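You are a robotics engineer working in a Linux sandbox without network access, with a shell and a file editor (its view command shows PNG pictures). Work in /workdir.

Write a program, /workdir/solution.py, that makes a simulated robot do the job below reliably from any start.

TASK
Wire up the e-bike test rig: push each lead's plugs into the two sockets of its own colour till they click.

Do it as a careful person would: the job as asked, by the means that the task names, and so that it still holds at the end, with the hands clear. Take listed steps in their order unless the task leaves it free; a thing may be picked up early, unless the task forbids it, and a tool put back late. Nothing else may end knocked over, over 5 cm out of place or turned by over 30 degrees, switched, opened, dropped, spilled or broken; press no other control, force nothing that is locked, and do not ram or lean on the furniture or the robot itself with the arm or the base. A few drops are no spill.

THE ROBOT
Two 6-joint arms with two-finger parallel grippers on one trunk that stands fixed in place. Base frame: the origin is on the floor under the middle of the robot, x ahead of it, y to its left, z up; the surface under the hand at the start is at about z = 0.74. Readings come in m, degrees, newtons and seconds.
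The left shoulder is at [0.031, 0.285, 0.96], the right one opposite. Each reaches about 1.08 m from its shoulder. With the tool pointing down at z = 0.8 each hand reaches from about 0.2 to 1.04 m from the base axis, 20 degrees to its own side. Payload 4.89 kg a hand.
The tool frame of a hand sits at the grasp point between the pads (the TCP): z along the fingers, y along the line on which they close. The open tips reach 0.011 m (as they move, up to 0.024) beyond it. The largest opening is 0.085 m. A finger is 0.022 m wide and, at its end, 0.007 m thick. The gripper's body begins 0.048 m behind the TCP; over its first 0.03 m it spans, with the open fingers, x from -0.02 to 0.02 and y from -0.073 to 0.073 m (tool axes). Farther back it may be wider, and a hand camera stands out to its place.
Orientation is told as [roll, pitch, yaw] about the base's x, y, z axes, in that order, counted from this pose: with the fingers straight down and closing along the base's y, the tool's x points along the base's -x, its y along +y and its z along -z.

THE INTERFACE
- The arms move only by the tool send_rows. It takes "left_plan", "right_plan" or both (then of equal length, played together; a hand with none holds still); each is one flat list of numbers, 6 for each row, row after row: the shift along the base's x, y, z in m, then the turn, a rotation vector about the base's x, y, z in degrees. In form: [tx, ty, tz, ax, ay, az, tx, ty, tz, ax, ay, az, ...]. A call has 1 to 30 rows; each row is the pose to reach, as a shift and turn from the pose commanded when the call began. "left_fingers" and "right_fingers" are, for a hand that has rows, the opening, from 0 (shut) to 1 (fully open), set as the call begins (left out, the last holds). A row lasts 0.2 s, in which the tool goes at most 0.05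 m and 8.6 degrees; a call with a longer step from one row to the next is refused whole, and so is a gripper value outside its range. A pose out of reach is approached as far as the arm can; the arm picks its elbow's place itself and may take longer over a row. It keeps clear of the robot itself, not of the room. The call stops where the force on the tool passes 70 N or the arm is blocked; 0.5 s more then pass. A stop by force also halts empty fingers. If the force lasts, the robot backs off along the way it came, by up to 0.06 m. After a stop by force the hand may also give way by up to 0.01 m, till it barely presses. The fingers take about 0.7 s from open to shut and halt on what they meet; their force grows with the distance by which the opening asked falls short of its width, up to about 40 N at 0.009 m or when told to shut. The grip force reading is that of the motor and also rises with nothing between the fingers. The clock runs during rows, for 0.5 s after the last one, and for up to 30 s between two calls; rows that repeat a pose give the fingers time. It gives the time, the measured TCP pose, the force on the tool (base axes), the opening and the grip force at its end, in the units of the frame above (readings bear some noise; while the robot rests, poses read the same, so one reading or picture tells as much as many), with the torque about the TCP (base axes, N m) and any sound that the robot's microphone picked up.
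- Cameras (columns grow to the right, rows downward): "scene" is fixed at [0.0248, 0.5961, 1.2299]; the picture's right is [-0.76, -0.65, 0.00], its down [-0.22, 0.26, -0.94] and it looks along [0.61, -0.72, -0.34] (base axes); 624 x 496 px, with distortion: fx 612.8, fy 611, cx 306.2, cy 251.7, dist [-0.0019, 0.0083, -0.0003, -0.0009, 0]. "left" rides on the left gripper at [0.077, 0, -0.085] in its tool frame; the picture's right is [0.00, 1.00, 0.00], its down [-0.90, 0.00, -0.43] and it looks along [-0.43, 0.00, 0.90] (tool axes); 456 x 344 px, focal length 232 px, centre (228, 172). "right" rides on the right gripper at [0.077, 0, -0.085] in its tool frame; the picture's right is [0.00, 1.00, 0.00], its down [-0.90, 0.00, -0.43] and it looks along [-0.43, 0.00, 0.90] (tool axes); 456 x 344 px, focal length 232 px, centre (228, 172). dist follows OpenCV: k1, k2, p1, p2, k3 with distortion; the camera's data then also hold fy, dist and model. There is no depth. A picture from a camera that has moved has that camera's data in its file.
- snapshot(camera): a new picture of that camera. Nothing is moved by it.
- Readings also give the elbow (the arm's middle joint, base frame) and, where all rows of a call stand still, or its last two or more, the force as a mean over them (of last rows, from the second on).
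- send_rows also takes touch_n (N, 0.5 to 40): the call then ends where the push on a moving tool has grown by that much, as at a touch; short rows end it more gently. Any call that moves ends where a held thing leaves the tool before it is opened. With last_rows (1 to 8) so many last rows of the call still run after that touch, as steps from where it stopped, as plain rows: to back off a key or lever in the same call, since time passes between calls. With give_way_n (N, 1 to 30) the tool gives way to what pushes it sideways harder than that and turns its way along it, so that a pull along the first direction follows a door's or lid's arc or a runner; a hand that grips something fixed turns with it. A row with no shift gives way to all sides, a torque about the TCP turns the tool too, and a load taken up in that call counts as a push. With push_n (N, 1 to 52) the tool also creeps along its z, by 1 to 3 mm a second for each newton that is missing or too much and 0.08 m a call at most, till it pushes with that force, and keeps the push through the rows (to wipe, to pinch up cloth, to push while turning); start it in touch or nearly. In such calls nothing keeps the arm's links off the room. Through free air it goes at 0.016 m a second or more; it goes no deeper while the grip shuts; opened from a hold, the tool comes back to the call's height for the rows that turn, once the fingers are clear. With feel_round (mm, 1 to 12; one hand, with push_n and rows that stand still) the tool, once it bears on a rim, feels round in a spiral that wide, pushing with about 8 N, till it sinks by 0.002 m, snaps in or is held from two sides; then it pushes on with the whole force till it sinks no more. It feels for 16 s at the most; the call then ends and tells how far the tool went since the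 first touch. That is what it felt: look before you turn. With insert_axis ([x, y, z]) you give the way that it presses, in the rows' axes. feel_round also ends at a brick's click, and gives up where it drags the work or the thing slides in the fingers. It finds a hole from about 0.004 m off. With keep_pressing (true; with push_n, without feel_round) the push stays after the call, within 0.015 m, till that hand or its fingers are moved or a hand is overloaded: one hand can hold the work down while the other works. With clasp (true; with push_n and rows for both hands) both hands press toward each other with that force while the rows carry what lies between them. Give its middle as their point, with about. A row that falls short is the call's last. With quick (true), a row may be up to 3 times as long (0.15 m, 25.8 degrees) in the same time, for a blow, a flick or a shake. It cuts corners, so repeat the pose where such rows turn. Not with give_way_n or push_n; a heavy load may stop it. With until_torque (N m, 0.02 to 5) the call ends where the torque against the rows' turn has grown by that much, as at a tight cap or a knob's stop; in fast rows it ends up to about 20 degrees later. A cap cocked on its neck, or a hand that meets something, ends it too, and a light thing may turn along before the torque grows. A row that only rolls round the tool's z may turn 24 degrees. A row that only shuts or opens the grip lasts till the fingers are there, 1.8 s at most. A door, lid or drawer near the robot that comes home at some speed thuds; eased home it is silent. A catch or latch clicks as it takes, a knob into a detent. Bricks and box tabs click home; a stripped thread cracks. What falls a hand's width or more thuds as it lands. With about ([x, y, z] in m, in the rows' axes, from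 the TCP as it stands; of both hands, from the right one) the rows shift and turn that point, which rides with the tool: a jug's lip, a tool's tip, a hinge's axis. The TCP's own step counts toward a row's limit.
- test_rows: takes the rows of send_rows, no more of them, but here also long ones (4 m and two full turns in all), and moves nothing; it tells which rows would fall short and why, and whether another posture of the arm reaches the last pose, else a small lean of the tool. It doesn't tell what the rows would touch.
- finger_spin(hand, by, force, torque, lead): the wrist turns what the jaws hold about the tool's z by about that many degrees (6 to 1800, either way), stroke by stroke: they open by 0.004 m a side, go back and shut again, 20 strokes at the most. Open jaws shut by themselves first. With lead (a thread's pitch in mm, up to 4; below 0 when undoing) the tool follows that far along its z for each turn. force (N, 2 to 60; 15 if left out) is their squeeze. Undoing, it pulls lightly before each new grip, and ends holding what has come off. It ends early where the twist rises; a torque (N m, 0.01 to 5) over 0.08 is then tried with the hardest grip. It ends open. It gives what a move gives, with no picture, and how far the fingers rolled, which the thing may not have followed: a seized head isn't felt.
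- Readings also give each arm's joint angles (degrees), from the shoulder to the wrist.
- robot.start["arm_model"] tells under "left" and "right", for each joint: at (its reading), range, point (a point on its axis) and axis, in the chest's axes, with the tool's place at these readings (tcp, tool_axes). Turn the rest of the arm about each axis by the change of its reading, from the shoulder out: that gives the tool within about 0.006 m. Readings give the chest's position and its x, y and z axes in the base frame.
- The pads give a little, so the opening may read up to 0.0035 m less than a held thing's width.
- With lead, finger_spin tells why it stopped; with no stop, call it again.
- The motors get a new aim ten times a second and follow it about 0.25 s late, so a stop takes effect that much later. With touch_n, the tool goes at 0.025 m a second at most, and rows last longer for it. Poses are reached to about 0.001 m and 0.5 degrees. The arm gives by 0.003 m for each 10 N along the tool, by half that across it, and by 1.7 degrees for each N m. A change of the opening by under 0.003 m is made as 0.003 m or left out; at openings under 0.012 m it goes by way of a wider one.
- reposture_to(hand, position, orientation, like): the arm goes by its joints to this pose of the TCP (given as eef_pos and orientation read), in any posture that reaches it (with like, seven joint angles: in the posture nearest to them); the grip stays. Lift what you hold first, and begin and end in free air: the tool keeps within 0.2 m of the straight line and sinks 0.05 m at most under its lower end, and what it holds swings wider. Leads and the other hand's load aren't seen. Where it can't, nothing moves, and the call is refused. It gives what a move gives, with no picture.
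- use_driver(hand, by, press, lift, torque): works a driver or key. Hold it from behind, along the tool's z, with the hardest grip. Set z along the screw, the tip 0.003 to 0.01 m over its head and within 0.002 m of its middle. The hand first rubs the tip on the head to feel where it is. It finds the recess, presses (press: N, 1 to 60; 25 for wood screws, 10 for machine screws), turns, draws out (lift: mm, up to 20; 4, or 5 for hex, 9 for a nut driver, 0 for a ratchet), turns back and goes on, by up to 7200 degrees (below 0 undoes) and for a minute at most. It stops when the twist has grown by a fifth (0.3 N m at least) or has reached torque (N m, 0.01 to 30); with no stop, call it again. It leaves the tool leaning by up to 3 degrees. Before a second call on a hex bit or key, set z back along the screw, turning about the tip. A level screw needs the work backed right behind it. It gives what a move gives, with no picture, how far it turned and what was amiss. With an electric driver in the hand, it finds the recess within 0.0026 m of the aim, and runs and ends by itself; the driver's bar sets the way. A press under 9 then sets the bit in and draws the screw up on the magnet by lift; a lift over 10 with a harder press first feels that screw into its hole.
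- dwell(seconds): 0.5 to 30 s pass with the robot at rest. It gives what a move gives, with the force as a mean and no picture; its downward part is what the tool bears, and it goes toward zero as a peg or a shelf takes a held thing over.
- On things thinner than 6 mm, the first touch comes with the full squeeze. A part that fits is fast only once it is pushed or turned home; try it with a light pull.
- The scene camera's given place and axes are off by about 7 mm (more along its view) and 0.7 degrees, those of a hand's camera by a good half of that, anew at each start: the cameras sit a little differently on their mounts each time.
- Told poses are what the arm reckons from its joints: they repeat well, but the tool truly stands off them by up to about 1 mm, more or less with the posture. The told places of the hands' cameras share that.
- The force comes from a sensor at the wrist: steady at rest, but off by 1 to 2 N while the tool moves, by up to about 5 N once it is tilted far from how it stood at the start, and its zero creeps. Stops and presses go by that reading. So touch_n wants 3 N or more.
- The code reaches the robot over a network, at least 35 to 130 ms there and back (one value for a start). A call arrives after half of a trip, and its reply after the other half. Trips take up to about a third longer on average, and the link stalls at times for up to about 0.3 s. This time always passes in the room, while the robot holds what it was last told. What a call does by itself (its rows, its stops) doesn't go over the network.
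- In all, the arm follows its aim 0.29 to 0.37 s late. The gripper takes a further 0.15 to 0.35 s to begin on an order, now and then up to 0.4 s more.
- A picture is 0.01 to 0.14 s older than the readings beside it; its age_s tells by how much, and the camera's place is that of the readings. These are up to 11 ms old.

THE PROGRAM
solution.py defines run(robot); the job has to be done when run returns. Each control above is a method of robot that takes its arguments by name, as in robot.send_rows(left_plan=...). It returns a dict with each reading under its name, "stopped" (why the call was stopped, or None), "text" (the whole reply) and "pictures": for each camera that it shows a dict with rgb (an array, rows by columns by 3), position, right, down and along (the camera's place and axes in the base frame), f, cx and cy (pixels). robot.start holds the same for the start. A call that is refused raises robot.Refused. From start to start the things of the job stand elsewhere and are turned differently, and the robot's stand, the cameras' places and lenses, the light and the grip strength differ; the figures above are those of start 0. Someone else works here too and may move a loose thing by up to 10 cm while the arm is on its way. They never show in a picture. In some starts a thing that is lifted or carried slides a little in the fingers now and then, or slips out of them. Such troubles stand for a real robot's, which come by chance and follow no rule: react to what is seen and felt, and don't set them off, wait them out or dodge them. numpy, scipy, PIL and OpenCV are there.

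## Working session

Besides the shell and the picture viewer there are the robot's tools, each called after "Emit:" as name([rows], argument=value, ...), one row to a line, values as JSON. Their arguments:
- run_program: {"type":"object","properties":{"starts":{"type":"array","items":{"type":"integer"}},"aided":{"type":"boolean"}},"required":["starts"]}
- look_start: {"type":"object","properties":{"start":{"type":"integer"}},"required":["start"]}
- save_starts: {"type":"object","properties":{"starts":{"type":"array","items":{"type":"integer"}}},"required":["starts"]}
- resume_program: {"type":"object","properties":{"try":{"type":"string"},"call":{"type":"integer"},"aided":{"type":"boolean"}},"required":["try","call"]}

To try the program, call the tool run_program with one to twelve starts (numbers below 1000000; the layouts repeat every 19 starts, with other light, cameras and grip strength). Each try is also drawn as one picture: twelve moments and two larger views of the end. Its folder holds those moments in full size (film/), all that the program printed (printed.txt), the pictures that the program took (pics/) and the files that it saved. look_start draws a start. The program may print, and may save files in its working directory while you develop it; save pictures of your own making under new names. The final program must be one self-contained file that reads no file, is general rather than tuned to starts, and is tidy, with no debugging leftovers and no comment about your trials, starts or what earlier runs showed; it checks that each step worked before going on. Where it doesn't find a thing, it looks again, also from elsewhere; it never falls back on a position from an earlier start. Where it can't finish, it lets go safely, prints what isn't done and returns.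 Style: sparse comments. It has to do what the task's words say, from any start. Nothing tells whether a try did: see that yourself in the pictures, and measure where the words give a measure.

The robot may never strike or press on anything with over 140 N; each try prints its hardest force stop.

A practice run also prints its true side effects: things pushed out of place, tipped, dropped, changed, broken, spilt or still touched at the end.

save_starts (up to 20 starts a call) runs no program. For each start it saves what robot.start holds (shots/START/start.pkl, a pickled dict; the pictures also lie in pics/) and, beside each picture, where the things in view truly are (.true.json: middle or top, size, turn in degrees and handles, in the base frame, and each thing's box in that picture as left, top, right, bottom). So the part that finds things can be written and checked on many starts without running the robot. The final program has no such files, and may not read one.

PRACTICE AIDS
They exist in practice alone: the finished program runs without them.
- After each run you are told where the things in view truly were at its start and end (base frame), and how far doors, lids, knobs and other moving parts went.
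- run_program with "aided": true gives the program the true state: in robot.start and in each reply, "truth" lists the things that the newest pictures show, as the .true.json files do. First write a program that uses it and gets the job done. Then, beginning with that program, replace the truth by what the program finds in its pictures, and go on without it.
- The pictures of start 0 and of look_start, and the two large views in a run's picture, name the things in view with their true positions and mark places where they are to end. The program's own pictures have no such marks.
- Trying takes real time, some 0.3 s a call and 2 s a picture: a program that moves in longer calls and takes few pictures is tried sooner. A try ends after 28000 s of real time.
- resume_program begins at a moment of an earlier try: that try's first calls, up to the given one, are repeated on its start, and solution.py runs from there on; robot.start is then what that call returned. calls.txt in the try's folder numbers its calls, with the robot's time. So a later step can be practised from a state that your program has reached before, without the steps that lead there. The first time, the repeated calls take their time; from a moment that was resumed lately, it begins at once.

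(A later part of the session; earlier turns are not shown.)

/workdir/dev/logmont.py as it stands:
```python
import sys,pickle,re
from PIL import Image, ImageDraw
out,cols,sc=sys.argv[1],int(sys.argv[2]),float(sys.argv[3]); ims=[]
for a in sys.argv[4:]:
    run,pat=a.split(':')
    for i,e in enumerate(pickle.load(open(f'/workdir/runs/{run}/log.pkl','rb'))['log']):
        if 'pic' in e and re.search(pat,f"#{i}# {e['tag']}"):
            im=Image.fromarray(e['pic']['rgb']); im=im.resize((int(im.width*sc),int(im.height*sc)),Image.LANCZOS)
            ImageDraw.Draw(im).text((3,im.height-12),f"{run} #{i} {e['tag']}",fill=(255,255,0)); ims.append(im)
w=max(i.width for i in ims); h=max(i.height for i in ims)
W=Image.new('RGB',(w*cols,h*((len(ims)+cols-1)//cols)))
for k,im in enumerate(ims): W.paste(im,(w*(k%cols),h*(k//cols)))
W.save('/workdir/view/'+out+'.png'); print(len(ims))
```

Emit:
run_program(starts=[87,77,61,62,63,64,65,66,67,69,70,106])

```text
start 87: the program ran to its end; ended at 1184 s after 567 calls; force stops 0; side effects: none; picture: runs/025_start87/film.png
truly, at the start (base frame, m): red lead middle [0.876, 0.094, 0.743]; red plug middle [0.875, -0.004, 0.746], turned 167.0 degrees; red plug middle [0.834, 0.006, 0.746], turned 167.0 degrees; purple lead middle [0.743, 0.133, 0.743]; purple plug middle [0.746, 0.036, 0.746], turned 169.0 degrees; purple plug middle [0.705, 0.044, 0.746], turned 169.0 degrees; green lead middle [0.509, 0.126, 0.744]; green plug middle [0.56, 0.046, 0.746], turned -162.0 degrees; green plug middle [0.521, 0.027, 0.747], turned -164.0 degrees; blue lead middle [0.643, 0.087, 0.743]; blue plug middle [0.657, -0.009, 0.746], turned 176.0 degrees; blue plug middle [0.615, -0.006, 0.746], turned 176.0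 degrees; white lead middle [0.471, 0.12, 0.745]; white plug middle [0.441, 0.025, 0.746], turned 152.0 degrees; white plug middle [0.401, 0.052, 0.746], turned 147.0 degrees; yellow lead middle [0.282, 0.168, 0.743]
truly, at the end (base frame, m): red lead middle [0.766, 0.037, 0.767]; red plug middle [0.87, -0.039, 0.78], turned -180.0 degrees; red plug middle [0.66, -0.039, 0.78], turned 180.0 degrees; purple lead middle [0.712, 0.043, 0.761]; purple plug middle [0.8, -0.039, 0.78], turned -180.0 degrees; purple plug middle [0.628, -0.039, 0.78], turned 180.0 degrees; green lead middle [0.617, 0.016, 0.775]; green plug middle [0.73, -0.039, 0.78], turned 1.0 degrees; green plug middle [0.564, -0.039, 0.78], turned 0.0 degrees; blue lead middle [0.511, 0.046, 0.767]; blue plug middle [0.596, -0.039, 0.78], turned 180.0 degrees; blue plug middle [0.43, -0.039, 0.78], turned 180.0 degrees; white lead middle [0.464, 0.035, 0.766]; white plug middle [0.532, -0.039, 0.78], turned 180.0 degrees; white plug middle [0.36, -0.039, 0.78], turned 179.0 degrees; yellow lead middle [0.395, 0.037, 0.768]
#117 call 567 t1184 real 2108 seated 12
All twelve plugs have clicked home.

start 77: the program ran to its end; ended at 1157 s after 563 calls; force stops 0; side effects: none; picture: runs/025_start77/film.png
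truly, at the start (base frame, m): red lead middle [0.8, 0.1, 0.743]; red plug middle [0.854, 0.019, 0.746], turned -159.0 degrees; red plug middle [0.815, 0.004, 0.746], turned -159.0 degrees; purple lead middle [0.689, 0.187, 0.743]; purple plug middle [0.7, 0.09, 0.751], turned 177.0 degrees; purple plug middle [0.67, 0.094, 0.747], turned -180.0 degrees; green lead middle [0.54, 0.09, 0.743]; green plug middle [0.533, -0.007, 0.746], turned 164.0 degrees; green plug middle [0.493, 0.005, 0.746], turned 164.0 degrees; blue lead middle [0.682, 0.095, 0.743]; blue plug middle [0.664, 0.0, 0.746], turned 155.0 degrees; blue plug middle [0.624, 0.016, 0.746], turned 156.0 degrees; white lead middle [0.448, 0.156, 0.743]; white plug middle [0.438, 0.059, 0.746], turned 161.0 degrees; white plug middle [0.398, 0.072, 0.746], turned 161.0 degrees; yellow lead middle [0.291, 0.174, 0.743]
truly, at the end (base frame, m): red lead middle [0.769, 0.034, 0.765]; red plug middle [0.87, -0.039, 0.78], turned -180.0 degrees; red plug middle [0.66, -0.039, 0.78], turned 180.0 degrees; purple lead middle [0.715, 0.045, 0.767]; purple plug middle [0.8, -0.039, 0.78], turned 180.0 degrees; purple plug middle [0.628, -0.039, 0.78], turned 179.0 degrees; green lead middle [0.647, 0.046, 0.769]; green plug middle [0.73, -0.039, 0.78], turned -179.0 degrees; green plug middle [0.564, -0.039, 0.78], turned 180.0 degrees; blue lead middle [0.514, 0.045, 0.763]; blue plug middle [0.596, -0.039, 0.78], turned 180.0 degrees; blue plug middle [0.43, -0.039, 0.78], turned 180.0 degrees; white lead middle [0.446, 0.043, 0.763]; white plug middle [0.532, -0.039, 0.78], turned 180.0 degrees; white plug middle [0.36, -0.039, 0.78], turned 180.0 degrees; yellow lead middle [0.395, 0.037, 0.772]
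#124 call 563 t1157 real 2064 seated 12
All twelve plugs have clicked home.

start 61: the program ran to its end; ended at 662 s after 342 calls; force stops 0; side effects: none; picture: runs/025_start61/film.png
truly, at the start (base frame, m): red lead middle [0.827, 0.069, 0.743]; red plug middle [0.889, -0.006, 0.746], turned -153.0 degrees; red plug middle [0.852, -0.025, 0.746], turned -153.0 degrees; purple lead middle [0.704, 0.175, 0.743]; purple plug middle [0.741, 0.082, 0.746], turned -172.0 degrees; purple plug middle [0.683, 0.079, 0.747], turned -179.0 degrees; green lead middle [0.465, 0.1, 0.743]; green plug middle [0.521, 0.021, 0.746], turned -157.0 degrees; green plug middle [0.482, 0.004, 0.746], turned -157.0 degrees; blue lead middle [0.688, 0.071, 0.743]; blue plug middle [0.659, -0.022, 0.746], turned 150.0 degrees; blue plug middle [0.623, -0.001, 0.746], turned 150.0 degrees; white lead middle [0.387, 0.14, 0.743]; white plug middle [0.43, 0.053, 0.746], turned -166.0 degrees; white plug middle [0.39, 0.043, 0.746], turned -166.0 degrees; yellow lead middle [0.295, 0.139, 0.743]
truly, at the end (base frame, m): red lead middle [0.766, 0.038, 0.772]; red plug middle [0.87, -0.039, 0.78], turned -180.0 degrees; red plug middle [0.66, -0.039, 0.78], turned 179.0 degrees; purple lead middle [0.714, 0.045, 0.765]; purple plug middle [0.8, -0.039, 0.78], turned -180.0 degrees; purple plug middle [0.628, -0.039, 0.78], turned 179.0 degrees; green lead middle [0.647, 0.046, 0.768]; green plug middle [0.73, -0.039, 0.78], turned -180.0 degrees; green plug middle [0.564, -0.039, 0.78], turned 180.0 degrees; blue lead middle [0.511, 0.046, 0.765]; blue plug middle [0.596, -0.039, 0.78], turned -179.0 degrees; blue plug middle [0.43, -0.039, 0.78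], turned 179.0 degrees; white lead middle [0.439, 0.04, 0.766]; white plug middle [0.532, -0.039, 0.78], turned -179.0 degrees; white plug middle [0.36, -0.039, 0.78], turned 180.0 degrees; yellow lead middle [0.403, 0.037, 0.773]
#78 call 342 t662 real 1351 seated 12
All twelve plugs have clicked home.

start 62: the program ran to its end; ended at 669 s after 346 calls; force stops 0; side effects: none; picture: runs/025_start62/film.png
truly, at the start (base frame, m): red lead middle [0.85, 0.176, 0.743]; red plug middle [0.873, 0.082, 0.746], turned -179.0 degrees; red plug middle [0.831, 0.081, 0.746], turned -179.0 degrees; purple lead middle [0.801, 0.072, 0.743]; purple plug middle [0.816, -0.026, 0.746], turned 169.0 degrees; purple plug middle [0.774, -0.018, 0.746], turned 169.0 degrees; green lead middle [0.501, 0.118, 0.743]; green plug middle [0.518, 0.023, 0.746], turned 178.0 degrees; green plug middle [0.476, 0.024, 0.746], turned 178.0 degrees; blue lead middle [0.677, 0.076, 0.743]; blue plug middle [0.644, -0.015, 0.746], turned 147.0 degrees; blue plug middle [0.609, 0.007, 0.746], turned 147.0 degrees; white lead middle [0.43, 0.086, 0.743]; white plug middle [0.444, -0.01, 0.746], turned 176.0 degrees; white plug middle [0.402, -0.007, 0.746], turned 176.0 degrees; yellow lead middle [0.276, 0.081, 0.743]
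truly, at the end (base frame, m): red lead middle [0.765, 0.037, 0.77]; red plug middle [0.87, -0.039, 0.78], turned -179.0 degrees; red plug middle [0.66, -0.039, 0.78], turned 179.0 degrees; purple lead middle [0.711, 0.045, 0.766]; purple plug middle [0.8, -0.039, 0.78], turned -180.0 degrees; purple plug middle [0.628, -0.039, 0.78], turned 179.0 degrees; green lead middle [0.653, 0.043, 0.762]; green plug middle [0.73, -0.039, 0.78], turned -179.0 degrees; green plug middle [0.564, -0.038, 0.781], turned 179.0 degrees; blue lead middle [0.514, 0.046, 0.768]; blue plug middle [0.596, -0.039, 0.78], turned 179.0 degrees; blue plug middle [0.43, -0.039, 0.78], turned 180.0 degrees; white lead middle [0.437, 0.039, 0.764]; white plug middle [0.532, -0.039, 0.78], turned -180.0 degrees; white plug middle [0.36, -0.039, 0.78], turned 180.0 degrees; yellow lead middle [0.401, 0.036, 0.769]
#78 call 346 t669 real 1342 seated 12
All twelve plugs have clicked home.

start 63: the program ran to its end; ended at 1196 s after 574 calls; force stops 0; side effects: none; picture: runs/025_start63/film.png
truly, at the start (base frame, m): red lead middle [0.806, 0.309, 0.743]; red plug middle [0.864, 0.231, 0.746], turned -156.0 degrees; red plug middle [0.825, 0.214, 0.746], turned -156.0 degrees; purple lead middle [0.704, 0.201, 0.743]; purple plug middle [0.797, 0.171, 0.746], turned -121.0 degrees; purple plug middle [0.775, 0.135, 0.746], turned -121.0 degrees; green lead middle [0.555, 0.076, 0.743]; green plug middle [0.638, 0.026, 0.746], turned -133.0 degrees; green plug middle [0.61, -0.005, 0.746], turned -133.0 degrees; blue lead middle [0.627, 0.175, 0.743]; blue plug middle [0.711, 0.126, 0.746], turned -132.0 degrees; blue plug middle [0.683, 0.095, 0.746],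 turned -132.0 degrees; white lead middle [0.428, -0.023, 0.746]; white plug middle [0.527, -0.021, 0.747], turned -102.0 degrees; white plug middle [0.513, -0.072, 0.747], turned -106.0 degrees; yellow lead middle [0.464, -0.066, 0.743]
truly, at the end (base frame, m): red lead middle [0.758, 0.159, 0.772]; red plug middle [0.89, 0.199, 0.78], turned -135.0 degrees; red plug middle [0.742, 0.051, 0.78], turned -136.0 degrees; purple lead middle [0.73, 0.14, 0.781]; purple plug middle [0.719, 0.028, 0.78], turned -136.0 degrees; purple plug middle [0.84, 0.149, 0.78], turned -134.0 degrees; green lead middle [0.671, 0.097, 0.762]; green plug middle [0.791, 0.1, 0.78], turned -135.0 degrees; green plug middle [0.674, -0.017, 0.78], turned -135.0 degrees; blue lead middle [0.58, 0.007, 0.769]; blue plug middle [0.696, 0.005, 0.78], turned -135.0 degrees; blue plug middle [0.579, -0.112, 0.78], turned -136.0 degrees; white lead middle [0.532, -0.042, 0.765]; white plug middle [0.651, -0.04, 0.78], turned -135.0 degrees; white plug middle [0.529, -0.162, 0.78], turned -135.0 degrees; yellow lead middle [0.501, -0.084, 0.769]
#124 call 574 t1196 real 2070 seated 12
All twelve plugs have clicked home.

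start 64: the program ran to its end; ended at 663 s after 334 calls; force stops 0; side effects: none; picture: runs/025_start64/film.png
truly, at the start (base frame, m): red lead middle [0.826, 0.308, 0.743]; red plug middle [0.89, 0.235, 0.746], turned -152.0 degrees; red plug middle [0.853, 0.215, 0.746], turned -152.0 degrees; purple lead middle [0.712, 0.248, 0.743]; purple plug middle [0.797, 0.201, 0.746], turned -131.0 degrees; purple plug middle [0.769, 0.17, 0.746], turned -131.0 degrees; green lead middle [0.594, 0.094, 0.743]; green plug middle [0.675, 0.042, 0.746], turned -135.0 degrees; green plug middle [0.646, 0.012, 0.746], turned -135.0 degrees; blue lead middle [0.662, 0.146, 0.743]; blue plug middle [0.756, 0.121, 0.746], turned -118.0 degrees; blue plug middle [0.737, 0.084, 0.746], turned -118.0 degrees; white lead middle [0.492, 0.074, 0.743]; white plug middle [0.549, -0.004, 0.746], turned -156.0 degrees; white plug middle [0.511, -0.021, 0.746], turned -156.0 degrees; yellow lead middle [0.437, -0.007, 0.743]
truly, at the end (base frame, m): red lead middle [0.794, 0.209, 0.771]; red plug middle [0.925, 0.234, 0.78], turned -134.0 degrees; red plug middle [0.777, 0.086, 0.78], turned -135.0 degrees; purple lead middle [0.765, 0.186, 0.765]; purple plug middle [0.876, 0.185, 0.78], turned -135.0 degrees; purple plug middle [0.754, 0.063, 0.78], turned -135.0 degrees; green lead middle [0.708, 0.137, 0.771]; green plug middle [0.826, 0.135, 0.78], turned -135.0 degrees; green plug middle [0.709, 0.018, 0.78], turned -135.0 degrees; blue lead middle [0.613, 0.042, 0.765]; blue plug middle [0.731, 0.04, 0.78], turned -134.0 degrees; blue plug middle [0.614, -0.077, 0.78], turned -135.0 degrees; white lead middle [0.567, -0.007, 0.765]; white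 plug middle [0.686, -0.005, 0.78], turned -135.0 degrees; white plug middle [0.565, -0.126, 0.78], turned -136.0 degrees; yellow lead middle [0.536, -0.048, 0.771]
#78 call 334 t663 real 1305 seated 12
All twelve plugs have clicked home.

start 65: the program ran to its end; ended at 667 s after 352 calls; force stops 0; side effects: none; picture: runs/025_start65/film.png
truly, at the start (base frame, m): red lead middle [0.896, 0.258, 0.742]; red plug middle [0.899, 0.16, 0.746], turned 169.0 degrees; red plug middle [0.858, 0.168, 0.746], turned 169.0 degrees; purple lead middle [0.749, 0.138, 0.743]; purple plug middle [0.808, 0.061, 0.746], turned -155.0 degrees; purple plug middle [0.77, 0.043, 0.746], turned -155.0 degrees; green lead middle [0.577, 0.181, 0.743]; green plug middle [0.619, 0.093, 0.746], turned -167.0 degrees; green plug middle [0.578, 0.084, 0.746], turned -167.0 degrees; blue lead middle [0.667, 0.197, 0.743]; blue plug middle [0.711, 0.11, 0.746], turned -166.0 degrees; blue plug middle [0.671, 0.099, 0.746], turned -166.0 degrees; white lead middle [0.473, 0.123, 0.743]; white plug middle [0.529, 0.044, 0.746], turned -157.0 degrees; white plug middle [0.491, 0.027, 0.746], turned -157.0 degrees; yellow lead middle [0.377, 0.257, 0.742]
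truly, at the end (base frame, m): red lead middle [0.809, 0.086, 0.77]; red plug middle [0.92, 0.011, 0.78], turned -179.0 degrees; red plug middle [0.71, 0.011, 0.78], turned -180.0 degrees; purple lead middle [0.773, 0.09, 0.765]; purple plug middle [0.85, 0.011, 0.78], turned -180.0 degrees; purple plug middle [0.678, 0.011, 0.78], turned 179.0 degrees; green lead middle [0.697, 0.096, 0.768]; green plug middle [0.78, 0.011, 0.78], turned -179.0 degrees; green plug middle [0.614, 0.012, 0.779], turned 179.0 degrees; blue lead middle [0.564, 0.097, 0.769]; blue plug middle [0.646, 0.011, 0.78], turned 180.0 degrees; blue plug middle [0.48, 0.011, 0.78], turned 180.0 degrees; white lead middle [0.496, 0.094, 0.764]; white plug middle [0.582, 0.011, 0.78], turned -179.0 degrees; white plug middle [0.41, 0.011, 0.78], turned 180.0 degrees; yellow lead middle [0.445, 0.087, 0.767]
#78 call 352 t667 real 1300 seated 12
All twelve plugs have clicked home.

start 66: the program ran to its end; ended at 658 s after 343 calls; force stops 0; side effects: none; picture: runs/025_start66/film.png
truly, at the start (base frame, m): red lead middle [0.791, 0.226, 0.743]; red plug middle [0.88, 0.187, 0.746], turned -126.0 degrees; red plug middle [0.855, 0.153, 0.746], turned -126.0 degrees; purple lead middle [0.713, 0.201, 0.743]; purple plug middle [0.773, 0.125, 0.746], turned -154.0 degrees; purple plug middle [0.735, 0.107, 0.746], turned -154.0 degrees; green lead middle [0.555, 0.023, 0.743]; green plug middle [0.636, -0.031, 0.746], turned -136.0 degrees; green plug middle [0.606, -0.06, 0.746], turned -136.0 degrees; blue lead middle [0.632, 0.101, 0.743]; blue plug middle [0.697, 0.029, 0.746], turned -150.0 degrees; blue plug middle [0.661, 0.009, 0.746], turned -150.0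 degrees; white lead middle [0.51, -0.05, 0.743]; white plug middle [0.574, -0.123, 0.746], turned -151.0 degrees; white plug middle [0.538, -0.143, 0.746], turned -151.0 degrees; yellow lead middle [0.345, -0.05, 0.741]
truly, at the end (base frame, m): red lead middle [0.798, 0.144, 0.77]; red plug middle [0.925, 0.163, 0.78], turned -134.0 degrees; red plug middle [0.777, 0.015, 0.78], turned -136.0 degrees; purple lead middle [0.756, 0.113, 0.765]; purple plug middle [0.876, 0.114, 0.78], turned -135.0 degrees; purple plug middle [0.754, -0.007, 0.779], turned -136.0 degrees; green lead middle [0.709, 0.067, 0.769]; green plug middle [0.826, 0.065, 0.78], turned -135.0 degrees; green plug middle [0.709, -0.053, 0.78], turned -136.0 degrees; blue lead middle [0.613, -0.028, 0.768]; blue plug middle [0.732, -0.03, 0.78], turned -135.0 degrees; blue plug middle [0.614, -0.147, 0.78], turned -135.0 degrees; white lead middle [0.564, -0.087, 0.765]; white plug middle [0.686, -0.076, 0.78], turned -134.0 degrees; white plug middle [0.565, -0.197, 0.78], turned -135.0 degrees; yellow lead middle [0.541, -0.115, 0.769]
#78 call 343 t658 real 1322 seated 12
All twelve plugs have clicked home.

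start 67: the program ran to its end; ended at 1211 s after 567 calls; force stops 0; side effects: none; picture: runs/025_start67/film.png
truly, at the start (base frame, m): red lead middle [0.851, 0.235, 0.743]; red plug middle [0.903, 0.153, 0.746], turned -160.0 degrees; red plug middle [0.864, 0.139, 0.746], turned -160.0 degrees; purple lead middle [0.768, 0.164, 0.745]; purple plug middle [0.799, 0.071, 0.746], turned -172.0 degrees; purple plug middle [0.755, 0.069, 0.747], turned -176.0 degrees; green lead middle [0.544, 0.189, 0.743]; green plug middle [0.614, 0.122, 0.746], turned -146.0 degrees; green plug middle [0.579, 0.099, 0.746], turned -146.0 degrees; blue lead middle [0.739, 0.145, 0.743]; blue plug middle [0.71, 0.05, 0.746], turned 150.0 degrees; blue plug middle [0.67, 0.078, 0.746], turned 150.0 degrees; white lead middle [0.443, 0.141, 0.743]; white plug middle [0.46, 0.049, 0.746], turned -175.0 degrees; white plug middle [0.418, 0.045, 0.746], turned -175.0 degrees; yellow lead middle [0.345, 0.206, 0.743]
truly, at the end (base frame, m): red lead middle [0.81, 0.087, 0.771]; red plug middle [0.92, 0.011, 0.78], turned -179.0 degrees; red plug middle [0.71, 0.011, 0.78], turned -180.0 degrees; purple lead middle [0.773, 0.09, 0.765]; purple plug middle [0.85, 0.011, 0.78], turned 180.0 degrees; purple plug middle [0.678, 0.011, 0.78], turned 179.0 degrees; green lead middle [0.697, 0.097, 0.771]; green plug middle [0.78, 0.011, 0.78], turned -179.0 degrees; green plug middle [0.614, 0.012, 0.779], turned 180.0 degrees; blue lead middle [0.563, 0.095, 0.762]; blue plug middle [0.646, 0.011, 0.78], turned -179.0 degrees; blue plug middle [0.48, 0.011, 0.78], turned 179.0 degrees; white lead middle [0.497, 0.093, 0.765]; white plug middle [0.582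, 0.011, 0.78], turned 180.0 degrees; white plug middle [0.41, 0.012, 0.779], turned -180.0 degrees; yellow lead middle [0.447, 0.086, 0.765]
#144 call 567 t1210 real 2259 seated 12
All twelve plugs have clicked home.

start 69: the program ran to its end; ended at 645 s after 340 calls; force stops 0; side effects: none; picture: runs/025_start69/film.png
truly, at the start (base frame, m): red lead middle [0.803, 0.312, 0.743]; red plug middle [0.889, 0.267, 0.746], turned -130.0 degrees; red plug middle [0.862, 0.235, 0.746], turned -130.0 degrees; purple lead middle [0.67, 0.283, 0.744]; purple plug middle [0.753, 0.235, 0.746], turned -133.0 degrees; purple plug middle [0.727, 0.204, 0.747], turned -133.0 degrees; green lead middle [0.535, 0.067, 0.743]; green plug middle [0.632, 0.062, 0.746], turned -106.0 degrees; green plug middle [0.62, 0.021, 0.746], turned -106.0 degrees; blue lead middle [0.717, 0.195, 0.743]; blue plug middle [0.794, 0.135, 0.746], turned -141.0 degrees; blue plug middle [0.761, 0.108, 0.746], turned -140.0 degrees; white lead middle [0.484, -0.02, 0.743]; white plug middle [0.573, -0.059, 0.746], turned -126.0 degrees; white plug middle [0.548, -0.093, 0.746], turned -126.0 degrees; yellow lead middle [0.371, -0.018, 0.743]
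truly, at the end (base frame, m): red lead middle [0.798, 0.214, 0.768]; red plug middle [0.925, 0.234, 0.78], turned -134.0 degrees; red plug middle [0.777, 0.086, 0.78], turned -136.0 degrees; purple lead middle [0.756, 0.182, 0.763]; purple plug middle [0.876, 0.185, 0.78], turned -134.0 degrees; purple plug middle [0.754, 0.063, 0.78], turned -136.0 degrees; green lead middle [0.707, 0.136, 0.77]; green plug middle [0.826, 0.135, 0.78], turned -134.0 degrees; green plug middle [0.709, 0.018, 0.78], turned -135.0 degrees; blue lead middle [0.612, 0.041, 0.765]; blue plug middle [0.731, 0.04, 0.78], turned -134.0 degrees; blue plug middle [0.614, -0.077, 0.78], turned -136.0 degrees; white lead middle [0.567, -0.007, 0.765]; white plug middle [0.686, -0.005, 0.78], turned -134.0 degrees; white plug middle [0.565, -0.126, 0.78], turned -135.0 degrees; yellow lead middle [0.536, -0.048, 0.771]
#78 call 340 t645 real 1332 seated 12
All twelve plugs have clicked home.

start 70: the program ran to its end; ended at 838 s after 408 calls; force stops 0; side effects: none; picture: runs/025_start70/film.png
truly, at the start (base frame, m): red lead middle [0.889, 0.104, 0.743]; red plug middle [0.938, 0.02, 0.746], turned -162.0 degrees; red plug middle [0.898, 0.007, 0.746], turned -162.0 degrees; purple lead middle [0.807, 0.074, 0.743]; purple plug middle [0.829, -0.022, 0.746], turned -178.0 degrees; purple plug middle [0.789, -0.019, 0.746], turned -178.0 degrees; green lead middle [0.621, 0.084, 0.744]; green plug middle [0.618, -0.007, 0.746], turned 175.0 degrees; green plug middle [0.576, -0.004, 0.746], turned 175.0 degrees; blue lead middle [0.74, 0.074, 0.743]; blue plug middle [0.744, -0.022, 0.746], turned 171.0 degrees; blue plug middle [0.706, -0.018, 0.746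], turned 170.0 degrees; white lead middle [0.644, 0.161, 0.743]; white plug middle [0.671, 0.067, 0.746], turned -176.0 degrees; white plug middle [0.629, 0.065, 0.746], turned -177.0 degrees; yellow lead middle [0.515, 0.076, 0.743]
truly, at the end (base frame, m): red lead middle [0.851, 0.031, 0.773]; red plug middle [0.969, -0.038, 0.78], turned -178.0 degrees; red plug middle [0.76, -0.038, 0.78], turned 180.0 degrees; purple lead middle [0.811, 0.042, 0.76]; purple plug middle [0.901, -0.038, 0.78], turned 179.0 degrees; purple plug middle [0.729, -0.038, 0.78], turned 177.0 degrees; green lead middle [0.771, 0.032, 0.775]; green plug middle [0.83, -0.038, 0.78], turned 180.0 degrees; green plug middle [0.664, -0.038, 0.78], turned 179.0 degrees; blue lead middle [0.614, 0.047, 0.766]; blue plug middle [0.696, -0.038, 0.779], turned -180.0 degrees; blue plug middle [0.53, -0.038, 0.78], turned 179.0 degrees; white lead middle [0.546, 0.045, 0.766]; white plug middle [0.632, -0.038, 0.779], turned -179.0 degrees; white plug middle [0.46, -0.038, 0.78], turned 179.0 degrees; yellow lead middle [0.495, 0.037, 0.767]
#96 call 408 t838 real 1535 seated 12
All twelve plugs have clicked home.

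start 106: the program ran to its end; ended at 772 s after 391 calls; force stops 0; side effects: none; picture: runs/025_start106/film.png
truly, at the start (base frame, m): red lead middle [0.876, 0.094, 0.743]; red plug middle [0.875, -0.004, 0.746], turned 167.0 degrees; red plug middle [0.834, 0.006, 0.746], turned 167.0 degrees; purple lead middle [0.743, 0.133, 0.743]; purple plug middle [0.746, 0.036, 0.746], turned 169.0 degrees; purple plug middle [0.705, 0.044, 0.746], turned 169.0 degrees; green lead middle [0.509, 0.126, 0.744]; green plug middle [0.56, 0.046, 0.746], turned -162.0 degrees; green plug middle [0.521, 0.027, 0.747], turned -164.0 degrees; blue lead middle [0.643, 0.087, 0.743]; blue plug middle [0.657, -0.009, 0.746], turned 176.0 degrees; blue plug middle [0.615, -0.006, 0.746], turned 176.0 degrees; white lead middle [0.471, 0.12, 0.745]; white plug middle [0.441, 0.025, 0.746], turned 152.0 degrees; white plug middle [0.401, 0.052, 0.746], turned 147.0 degrees; yellow lead middle [0.282, 0.168, 0.743]
truly, at the end (base frame, m): red lead middle [0.765, 0.036, 0.766]; red plug middle [0.87, -0.039, 0.779], turned -179.0 degrees; red plug middle [0.66, -0.039, 0.78], turned 180.0 degrees; purple lead middle [0.711, 0.043, 0.761]; purple plug middle [0.8, -0.039, 0.78], turned -179.0 degrees; purple plug middle [0.628, -0.039, 0.78], turned 180.0 degrees; green lead middle [0.633, 0.043, 0.76]; green plug middle [0.73, -0.039, 0.78], turned -179.0 degrees; green plug middle [0.567, -0.027, 0.768], turned -161.0 degrees; blue lead middle [0.511, 0.046, 0.768]; blue plug middle [0.596, -0.039, 0.78], turned -179.0 degrees; blue plug middle [0.43, -0.039, 0.78], turned 179.0 degrees; white lead middle [0.466, 0.034, 0.768]; white plug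 middle [0.533, -0.038, 0.779], turned 177.0 degrees; white plug middle [0.36, -0.039, 0.78], turned 179.0 degrees; yellow lead middle [0.395, 0.038, 0.773]
#89 call 391 t772 real 1481 seated 12
Not done: a green plug did not click
```

```bash
cd /workdir/dev; tail -42 ../runs/025_start106/trace.txt | cut -c1-220; python odd.py '025_start87' 025_start77 '025_start6*' 025_start70 | cut -c1-400
```

```text
   yel(-236,148,6 28/0 0.97) to -80 [g17 g13 y10 y9]
   body 0.0  grip at [-236.  148.    6.] r6 face 28 lean 15 open 25 low 0.6 entry None exit [-0.  0.] cost 0.0
   short -0.0 width 12.4
   pre held [-0.1 -0.  21.2] aside 0.0 up 2 nose 0.5
   push | 18.7 13N  | 16.0 13N snap | 16.0 21N 
#54 call 257 t483 real 974 seated 9
   yel(-239,115,8 -70/-1 0.96) to -290 [g16 g13 y0]
   body 0.0  grip at [-239.  115.    8.] r6 face -70 lean 15 open 25 low 0.6 entry None exit [-0.  0.] cost 0.0
   short -1.1 width 12.8
   pre held [-0.6  0.  18.9] aside -0.2 up 1 nose -0.5
   push | 18.5 15N snap | 17.1 18N 
#60 call 281 t532 real 1083 seated 10
   gre(-12,97,6 62/-1 0.74) to 150 [g16 g13]
   body 27.6 b plan 50.1 grip at [-12.  97.   6.] r6 face 62 lean 15 open 19 low 0.6 entry [20. 24.] exit [10. 30.] cost 19.6
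   put off (fail)
#65 call 291 t561 real 1139 seated 10
   gre(-11,81,8 62/-7 0.66) to -16 [g17 g24]
   body 16.1 b plan 8.5 grip at [-11.  81.   8.] r6 face 62 lean 15 open 19 low 0.8 entry [-16.  -4.] exit [ -0. -10.] cost 16.1
   shift to [-20.  64.] turn -36 lift 41 grip at [-49.  98.  13.] r2 face 69 lean 15 open 11 low 5.3 entry [4. 4.] exit [-10.   0.] cost 3.9
   short 0.6 width 3.2
   !! t593 touch F [2.1, 0.3, 1.8]
#71 call 312 t609 real 1255 seated 10
   gre(1,95,7 52/-1 0.95) to 150 [g14 g12]
   body 10.1 b plan 4.7 grip at [ 1. 95.  7.] r6 face 52 lean 15 open 19 low 0.6 entry [12. 16.] exit [-0. 20.] cost 4.1
   shift to [ 32. 135.] turn 18 lift 14 grip at [ 1. 95.  7.] r6 face 52 lean 0 open 19 low 0.6 entry [16. 12.] exit [10. 20.] cost 4.1
   short 0.0 width 12.8
#77 call 333 t655 real 1321 seated 10
   gre(28,134,6 75/-1 0.93) to 150 [g8 g6]
   body 0.0  grip at [ 28. 134.   6.] r6 face 75 lean 15 open 25 low 0.6 entry None exit [-0.  0.] cost 0.0
   short -0.0 width 12.8
   pre held [-0.4 -0.  20.9] aside 0.0 up 2 nose 1.0
   push | 18.3 9N  | 16.3 14N snap | 16.1 20N 
#83 call 355 t700 real 1394 seated 11
   gre(-40,31,51 26/2 0.87) to -16 [g6]
   body 0.5  grip at [-40.  31.  51.] r6 face 26 lean 15 open 25 low 47.0 entry None exit [-0.  0.] cost 0.5
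   short -0.4 width 12.8
   pre held [-0.  -0.  21.7] aside 0.0 up -3 nose 2.0
   push | 22.0 20N  | 21.4 26N  | 19.8 31N  | 17.8 33N  | 14.6 32N  | 11.1 30N 
   again -16 width 0.0
   again -16 width 0.0
#89 call 391 t772 real 1481 seated 12
Not done: a green plug did not click
===== 025_start87
#54 n 9; blu(23,93,7 63/0 0.97) to 16; body 12.7 plan 4.7 lean 15 open 19 cost 12.7; shift to [ 10 120] turn 7 lift 25 grip at [-36 124 2] r2 face 62 lean 15 open 11 cost 3.5
#66 n 10; gre(-7,95,6 65/-1 0.70) to 150; body 17.2 plan 45.6 lean 15 open 19 low 1.8 entry [24 20] exit [20 20] cost 17.2; put off (fail)
#71 n 10; gre(-8,81,9 64/-10 0.64) to -16; body 16.2 b plan 7.7 lean 15 open 19 low 4.0 entry [-16 -8] exit [-10 -10] cost 16.2; shift to [-21 54] turn -39 lift 47 grip at [-47 98 16] r2 face 70 lean 0 open 11 low 8.9 exit [-10 -10] cost 3.4; !! t636 touch F [-0.8, -0.1, 1.0]
#77 n 10; gre(19,106,8 84/-0 0.90) to 150; body 1.7 lean 15 open 25 entry [ 8 -0] cost 1.7; push | 23.1 23N; push | 22.8 10N | 22.7 19N; lay down at [ 18 148 25]; !! t721 touch F [0.1, -0.2, 0.2]
#89 n 11; gre(40,48,12 41/-21 0.86) to -16; body 10.7 plan 12.0 SKEW-23 lean 25 open 29 low 4.0 entry [-36 20] exit [-50 20] cost 10.7; shift to [ 40 120] turn -109 lift 45 grip at [-10 91 35] r2 face 62 lean 30 open 11 low 27.5 exit [-30 50] cost 9.8; short 0.0 width 0.0; not taken, short 0.0
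#95 n 11; gre(47,45,11 46/-16 0.88) to -16; body 12.9 plan 11.0 lean 25 open 19 low 3.3 entry [-36 32] exit [-50 30] cost 12.9; shift to [ 40 120] turn -114 lift 55 grip at [ 6 79 23] r2 face 57 lean 15 open 11 low 15.1 entry [20 20] exit [10 30] cost 8.5; short 0.5 width 0.0; not taken, short 0.5
#101 n 11; gre(37,35,13 41/-29 0.84) to -16; body inf None plan 11.0 grip None; shift to [ 40 120] turn -132 lift 69 grip at [-11 76 39] r2 face 75 SKEW23 lean 15 open 21 low 31.1 entry [ 4 -0] exit [-20 50] cost 8.0; !! t870 touch F [-1.7, -3.4, -1.9]; bring failed at [-0.028 0.13 0.072] w 3.2; !! t876 touch F [-0.2, -2.1, -2.5]
===== 025_start77
#36 n 6; yel(-254,140,6 9/0 0.88) to -80; body 0.0 lean 15 open 25 cost 0.0; !! t339 touch F [-1.0, -0.6, 0.7]; push | 21.4 19N | 17.3 16N snap | 16.7 24N
#48 n 8; pur(-30,88,10 51/-9 0.71) to 48; body 11.0 plan 6.5 lean 25 open 19 low 2.5 cost 11.0; shift to [ 44 132] turn 29 lift 39 grip at [-30 88 10] r6 face 51 lean 0 open 19 low 8.4 entry [-8 -0] cost 3.8; !! t453 touch F [-0.9, -1.3, 1.0]; not taken, short 4.5
#54 n 8; gre(-47,48,7 -8/0 0.92) to 150; body 13.2 b plan 7.9 SKEW-23 lean 25 open 29 entry [-20 4] exit [-10 10] cost 5.2; shift to [39 82] turn 29 lift 30 grip at [-23 154 2] r2 face -15 lean 0 open 17 exit [-70 50] cost 5.8
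#60 n 8; pur(15,98,8 65/-4 0.75) to 220; body 15.3 plan 7.9 lean 15 open 19 low 3.0 entry [8 8] exit [-0 10] cost 15.3; shift to [ 41 119] turn 11 lift 37 grip at [-99 154 11] r2 face 63 lean 15 open 17 low 3.6 exit [-0 20] cost 5.7; !! t560 touch F [-0.8, 0.0, 1.4]
#66 n 8; pur(28,89,8 59/-3 0.79) to 220; body 14.3 plan 8.0 lean 15 open 19 low 3.0 entry [ 4 -0] cost 14.3; shift to [ 67 124] turn 18 lift 38 grip at [-97 160 13] r2 face 70 lean 15 open 17 low 5.5 exit [-0 20] cost 6.2; short 0.1 width 0.0; not taken, short 0.1
#72 n 8; pur(30,88,7 59/-3 0.80) to 48; body 11.7 plan 13.1 lean 15 open 19 entry [ 4 -0] cost 11.7; shift to [ 69 123] turn 18 lift 19 grip at [30 88 7] r6 face 59 lean 15 open 19 entry [ 4 -0] cost 11.8
#84 n 9; pur(86,56,7 -42/0 0.92) to 48; body 5.8 r plan 6.2 SKEW23 lean 25 open 29 entry [-28 -16] exit [-20 -20] cost 5.8; !! t736 touch F [0.0, 1.4, -0.4]
#90 n 9; pur(86,57,7 -43/0 0.91) to 48; body 8.7 r plan 4.9 lean 25 open 25 entry [-24 -16] exit [-10 -20] cost 4.2; shift to [ 90 100] turn -17 lift 20 grip at [115 88 2] r2 face -43 lean 15 open 11 entry [-8 -8] exit [ -0 -20] cost 4.2
#102 n 10; gre(-26,78,7 -14/-2 0.91) to 150; body 8.6 b plan 5.7 lean 15 open 19 entry [ 4 -0] cost 1.6; shift to [ 11 146] turn 7 lift 24 grip at [-10 143 2] r2 face -15 lean 0 open 17 exit [-40 40] cost 3.5
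===== 025_start61
#36 n 6; gre(-60,75,7 23/-1 0.97) to 150; body 8.2 b plan 6.3 lean 15 open 19 cost 0.2; shift to [ -5 149] turn 29 lift 43 grip at [-93 160 2] r2 face 18 lean 0 open 17 exit [-0 10] cost 3.8
===== 025_start62
#60 n 10; blu(22,50,6 -33/0 0.99) to -150; body 10.5 g plan 8.0 lean 15 open 19 low 1.6 entry [ 4 -0] cost 2.5; shift to [-36 107] turn -29 lift 33 grip at [ 90 157 2] r2 face -31 lean 15 open 11 exit [ -0 -50] cost 6.3; short 0.0 width 2.7
===== 025_start63
#12 n 2; gre(-10,72,6 2/0 0.95) to 150; body 0.0 lean 15 open 25 cost 0.0; !! t142 touch F [0.4, 0.3, -0.2]; push | 17.5 8N snap | 16.0 13N
#48 n 8; blu(70,89,6 3/0 0.98) to -150; body 8.0 g plan 6.4 lean 15 open 25 cost 0.0; shift to [-12 131] turn -29 lift 36 grip at [ 66 162 2] r2 face 3 lean 0 open 17 exit [-60 50] cost 4.1; !! t450 touch F [-0.3, 0.7, 0.5]
#60 n 9; blu(68,142,6 89/0 0.98) to 16; body 17.2 g plan 4.0 lean 15 open 25 entry [12 -0] exit [10 20] cost 17.2; shift to [ 10 160] turn -1 lift 21 grip at [ 19 143 2] r2 face 88 lean 15 open 11 exit [-0 20] cost 2.5
#72 n 10; pur(164,52,6 15/0 0.98) to 48; body 3.8 r lean 25 open 19 entry [-16 8] exit [-0 10] cost 3.8; !! t657 touch F [4.0, 3.6, -2.1]; bring failed at [0.054 0.049 0.087] w 12.4
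#78 n 10; pur(171,61,6 17/0 0.98) to 48; body 0.8 r lean 15 open 19 cost 0.8; !! t707 touch F [4.1, 3.5, -1.5]; bring failed at [0.052 0.044 0.085] w 12.4
#84 n 10; pur(166,65,6 19/0 0.97) to 48; body 5.2 r plan 5.5 lean 15 open 19 cost 0.7; !! t757 touch F [3.5, 3.4, -1.9]; bring failed at [0.054 0.044 0.086] w 12.4
#90 n 10; pur(163,69,6 21/0 0.98) to 48; body 6.3 r plan 5.1 lean 15 open 19 cost 1.8; shift to [227 126] turn 29 lift 22 grip at [146 121 2] r2 face 17 lean 15 open 17 exit [-60 10] cost 3.2
#96 n 10; pur(223,122,7 46/0 0.82) to 48; body 12.6 plan 2.9 lean 25 open 19 cost 12.6; shift to [271 173] turn 25 lift 21 grip at [193 152 2] r2 face 43 lean 15 open 17 cost 1.8
#102 n 10; pur(237,133,6 28/0 0.99) to 48; body 0.0 lean 15 open 25 cost 0.0; bring failed at [0.231 0.143 0.046] w 0.0
#114 n 11; pur(316,63,8 37/0 0.98) to 48; body 0.3 lean 15 open 25 cost 0.3; !! t951 touch F [-0.3, 1.4, -0.1]; push | 18.1 10N snap | 17.8 20N
===== 025_start64
#60 n 10; gre(-23,57,7 0/-1 0.97) to 150; body 8.2 b plan 6.4 lean 15 open 19 cost 0.2; shift to [ 37 102] turn 21 lift 28 grip at [-20 147 2] r2 face -5 lean 15 open 17 exit [-0 50] cost 4.5; short 0.1 width 2.6
===== 025_start65
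#30 n 5; gre(-18,94,8 -54/-5 0.93) to -16; body 0.0 lean 15 open 25 cost 0.0; push | 21.9 19N | 19.7 22N | 17.8 24N | 14.9 25N | 12.7 26N; again -16 width 12.9; push | 22.3 9N | 21.5 15N | 18.6 16N snap | 17.7 22N
#60 n 10; blu(40,104,6 13/0 0.98) to -150; body 10.3 g plan 4.1 lean 15 open 25 entry [8 8] exit [10 10] cost 2.3; shift to [-25 119] turn -21 lift 21 grip at [ 28 151 2] r2 face 15 lean 0 open 17 exit [-40 -30] cost 2.7
===== 025_start66
#42 n 7; gre(-24,109,8 -66/-5 0.94) to -16; body 11.4 plan 4.8 lean 15 open 19 low 0.8 cost 11.4; shift to [110 180] turn -2 lift 14 grip at [-24 109 8] r6 face 91 SKEW-23 lean 30 open 29 low 0.8 cost 2.4
===== 025_start67
#18 n 2; whi(-242,47,9 -5/-10 0.99) to -220; body 0.0 lean 15 open 25 low 1.8 cost 0.0; lay down at [-289 57 25]; !! t202 touch F [-0.4, 0.1, 0.3]
#24 n 2; whi(-291,53,10 -23/-10 0.98) to -220; body 0.0 lean 15 open 25 low 2.3 cost 0.0; lay down at [-247 56 25]; !! t248 touch F [0.0, 0.1, -0.1]
#36 n 3; yel(-222,138,6 28/0 0.96) to -80; body 16.1 plan 4.2 SKEW23 lean 15 open 29 exit [20 0] cost 16.1; shift to [-250 180] turn 63 lift 20 grip at [-244 175 2] r2 face 34 lean 0 open 17 exit [-20 -20] cost 2.1; !! t331 touch F [-0.6, -0.8, 0.4]
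#84 n 8; gre(-38,114,6 24/-1 0.89) to 150; body 23.2 b plan 3.8 lean 25 open 19 entry [16 -8] exit [ 10 -10] cost 15.2; shift to [ 8 134] turn 18 lift 23 grip at [-61 170 2] r2 face 21 lean 15 open 17 exit [-0 30] cost 3.0
===== 025_start69
#60 n 10; gre(-44,99,6 27/0 0.96) to 150; body 9.2 b plan 4.7 lean 15 open 19 entry [-0 -0] cost 1.2; shift to [ 18 131] turn 25 lift 25 grip at [-75 165 2] r2 face 24 lean 15 open 17 exit [-10 40] cost 3.6; short 0.1 width 2.7
===== 025_start70
#12 n 2; gre(-62,47,6 -5/-1 0.94) to 150; body 0.0 lean 15 open 25 cost 0.0; bring failed at [-0.06 0.069 0.086] w 0.0
#18 n 2; gre(-46,48,6 4/0 0.93) to 150; body 0.0 lean 15 open 25 cost 0.0; bring failed at [-0.047 0.069 0.081] w 0.0
#66 n 9; blu(29,36,6 -12/0 0.98) to -150; body 5.5 plan 5.0 SKEW23 lean 35 open 29 entry [-12 -0] cost 5.5; push | 21.9 20N | 19.5 22N | 16.5 21N | 13.6 21N | 10.7 21N; again -150 width 12.5; push | 22.4 8N | 22.2 16N | 21.9 24N | 18.1 24N snap | 17.8 32N
#72 n 10; gre(47,92,11 -79/-16 0.95) to -16; body 12.2 plan 5.5 lean 15 open 19 low 6.1 entry [ 4 -4] cost 12.2; shift to [20 68] turn 38 lift 15 grip at [47 92 11] r6 face -79 lean 0 open 19 low 9.0 entry [ 4 -0] cost 2.9; !! t678 touch F [0.3, 0.5, 0.2]
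#78 n 10; blu(22,92,7 65/0 0.96) to 16; body 11.4 plan 2.5 lean 15 open 19 exit [-0 10] cost 11.4; shift to [ 10 120] turn 5 lift 20 grip at [-16 110 2] r2 face 65 lean 0 open 17 exit [-10 10] cost 1.9
```

```bash
cd /workdir/dev; python logmont.py a 3 1.45 '025_start106:#(72|84|85|87|88|89|90|91|92)#'; grep -n "" ../runs/025_start87/trace.txt | sed -n '/#77 /,/#89 /p' | cut -c1-260
```

```text
9
77:#77 call 313 t653 real 1290 seated 10
78:   gre(19,106,8 84/-0 0.90) to 150 [g7 g7]
79:   body 1.7  grip at [ 19. 106.   8.] r6 face 84 lean 15 open 25 low 0.6 entry [ 8. -0.] exit [-0.  0.] cost 1.7
80:   short 0.6 width 12.8
81:   pre held [-1.1 -0.  20.1] aside 0.0 up -5 nose -1.0
82:   push | 23.1 23N 
83:   !! t704 stopped in row 2 (left hand): it sank and bears again, or is held from two sides; the commanded pose is now the measured one F [-2.2, 0.4, -0.5]
84:   feel [ 0.031 22.965 -1.867]  [-0.2, -12.8, -88.6]: l's z of: [100.0, -240.0] the left tool went since the first touch: [-0.0011, -0.0011, 0.0002] chest position: [-0.0001, 0.0001, 0.96] chest axes: [[1.0, -0.0001, 0.0], [0.0001, 1.0, 0.0], [0.0, 0.0, 1.0
85:   push | 22.8 10N  | 22.7 19N 
86:   lay down at [ 18. 148.  25.]
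87:   !! t721 touch F [0.1, -0.2, 0.2]
88:#83 call 349 t738 real 1459 seated 10
89:   gre(43,156,7 97/0 0.89) to 150 [g7 g6]
90:   body 0.0  grip at [ 43. 156.   7.] r6 face 97 lean 15 open 25 low 0.6 entry None exit [-0.  0.] cost 0.0
91:   short 0.3 width 12.4
92:   pre held [-0.5  0.  20.2] aside -0.2 up 2 nose 1.5
93:   push | 18.5 9N snap | 17.4 14N 
94:#89 call 370 t783 real 1540 seated 11
```

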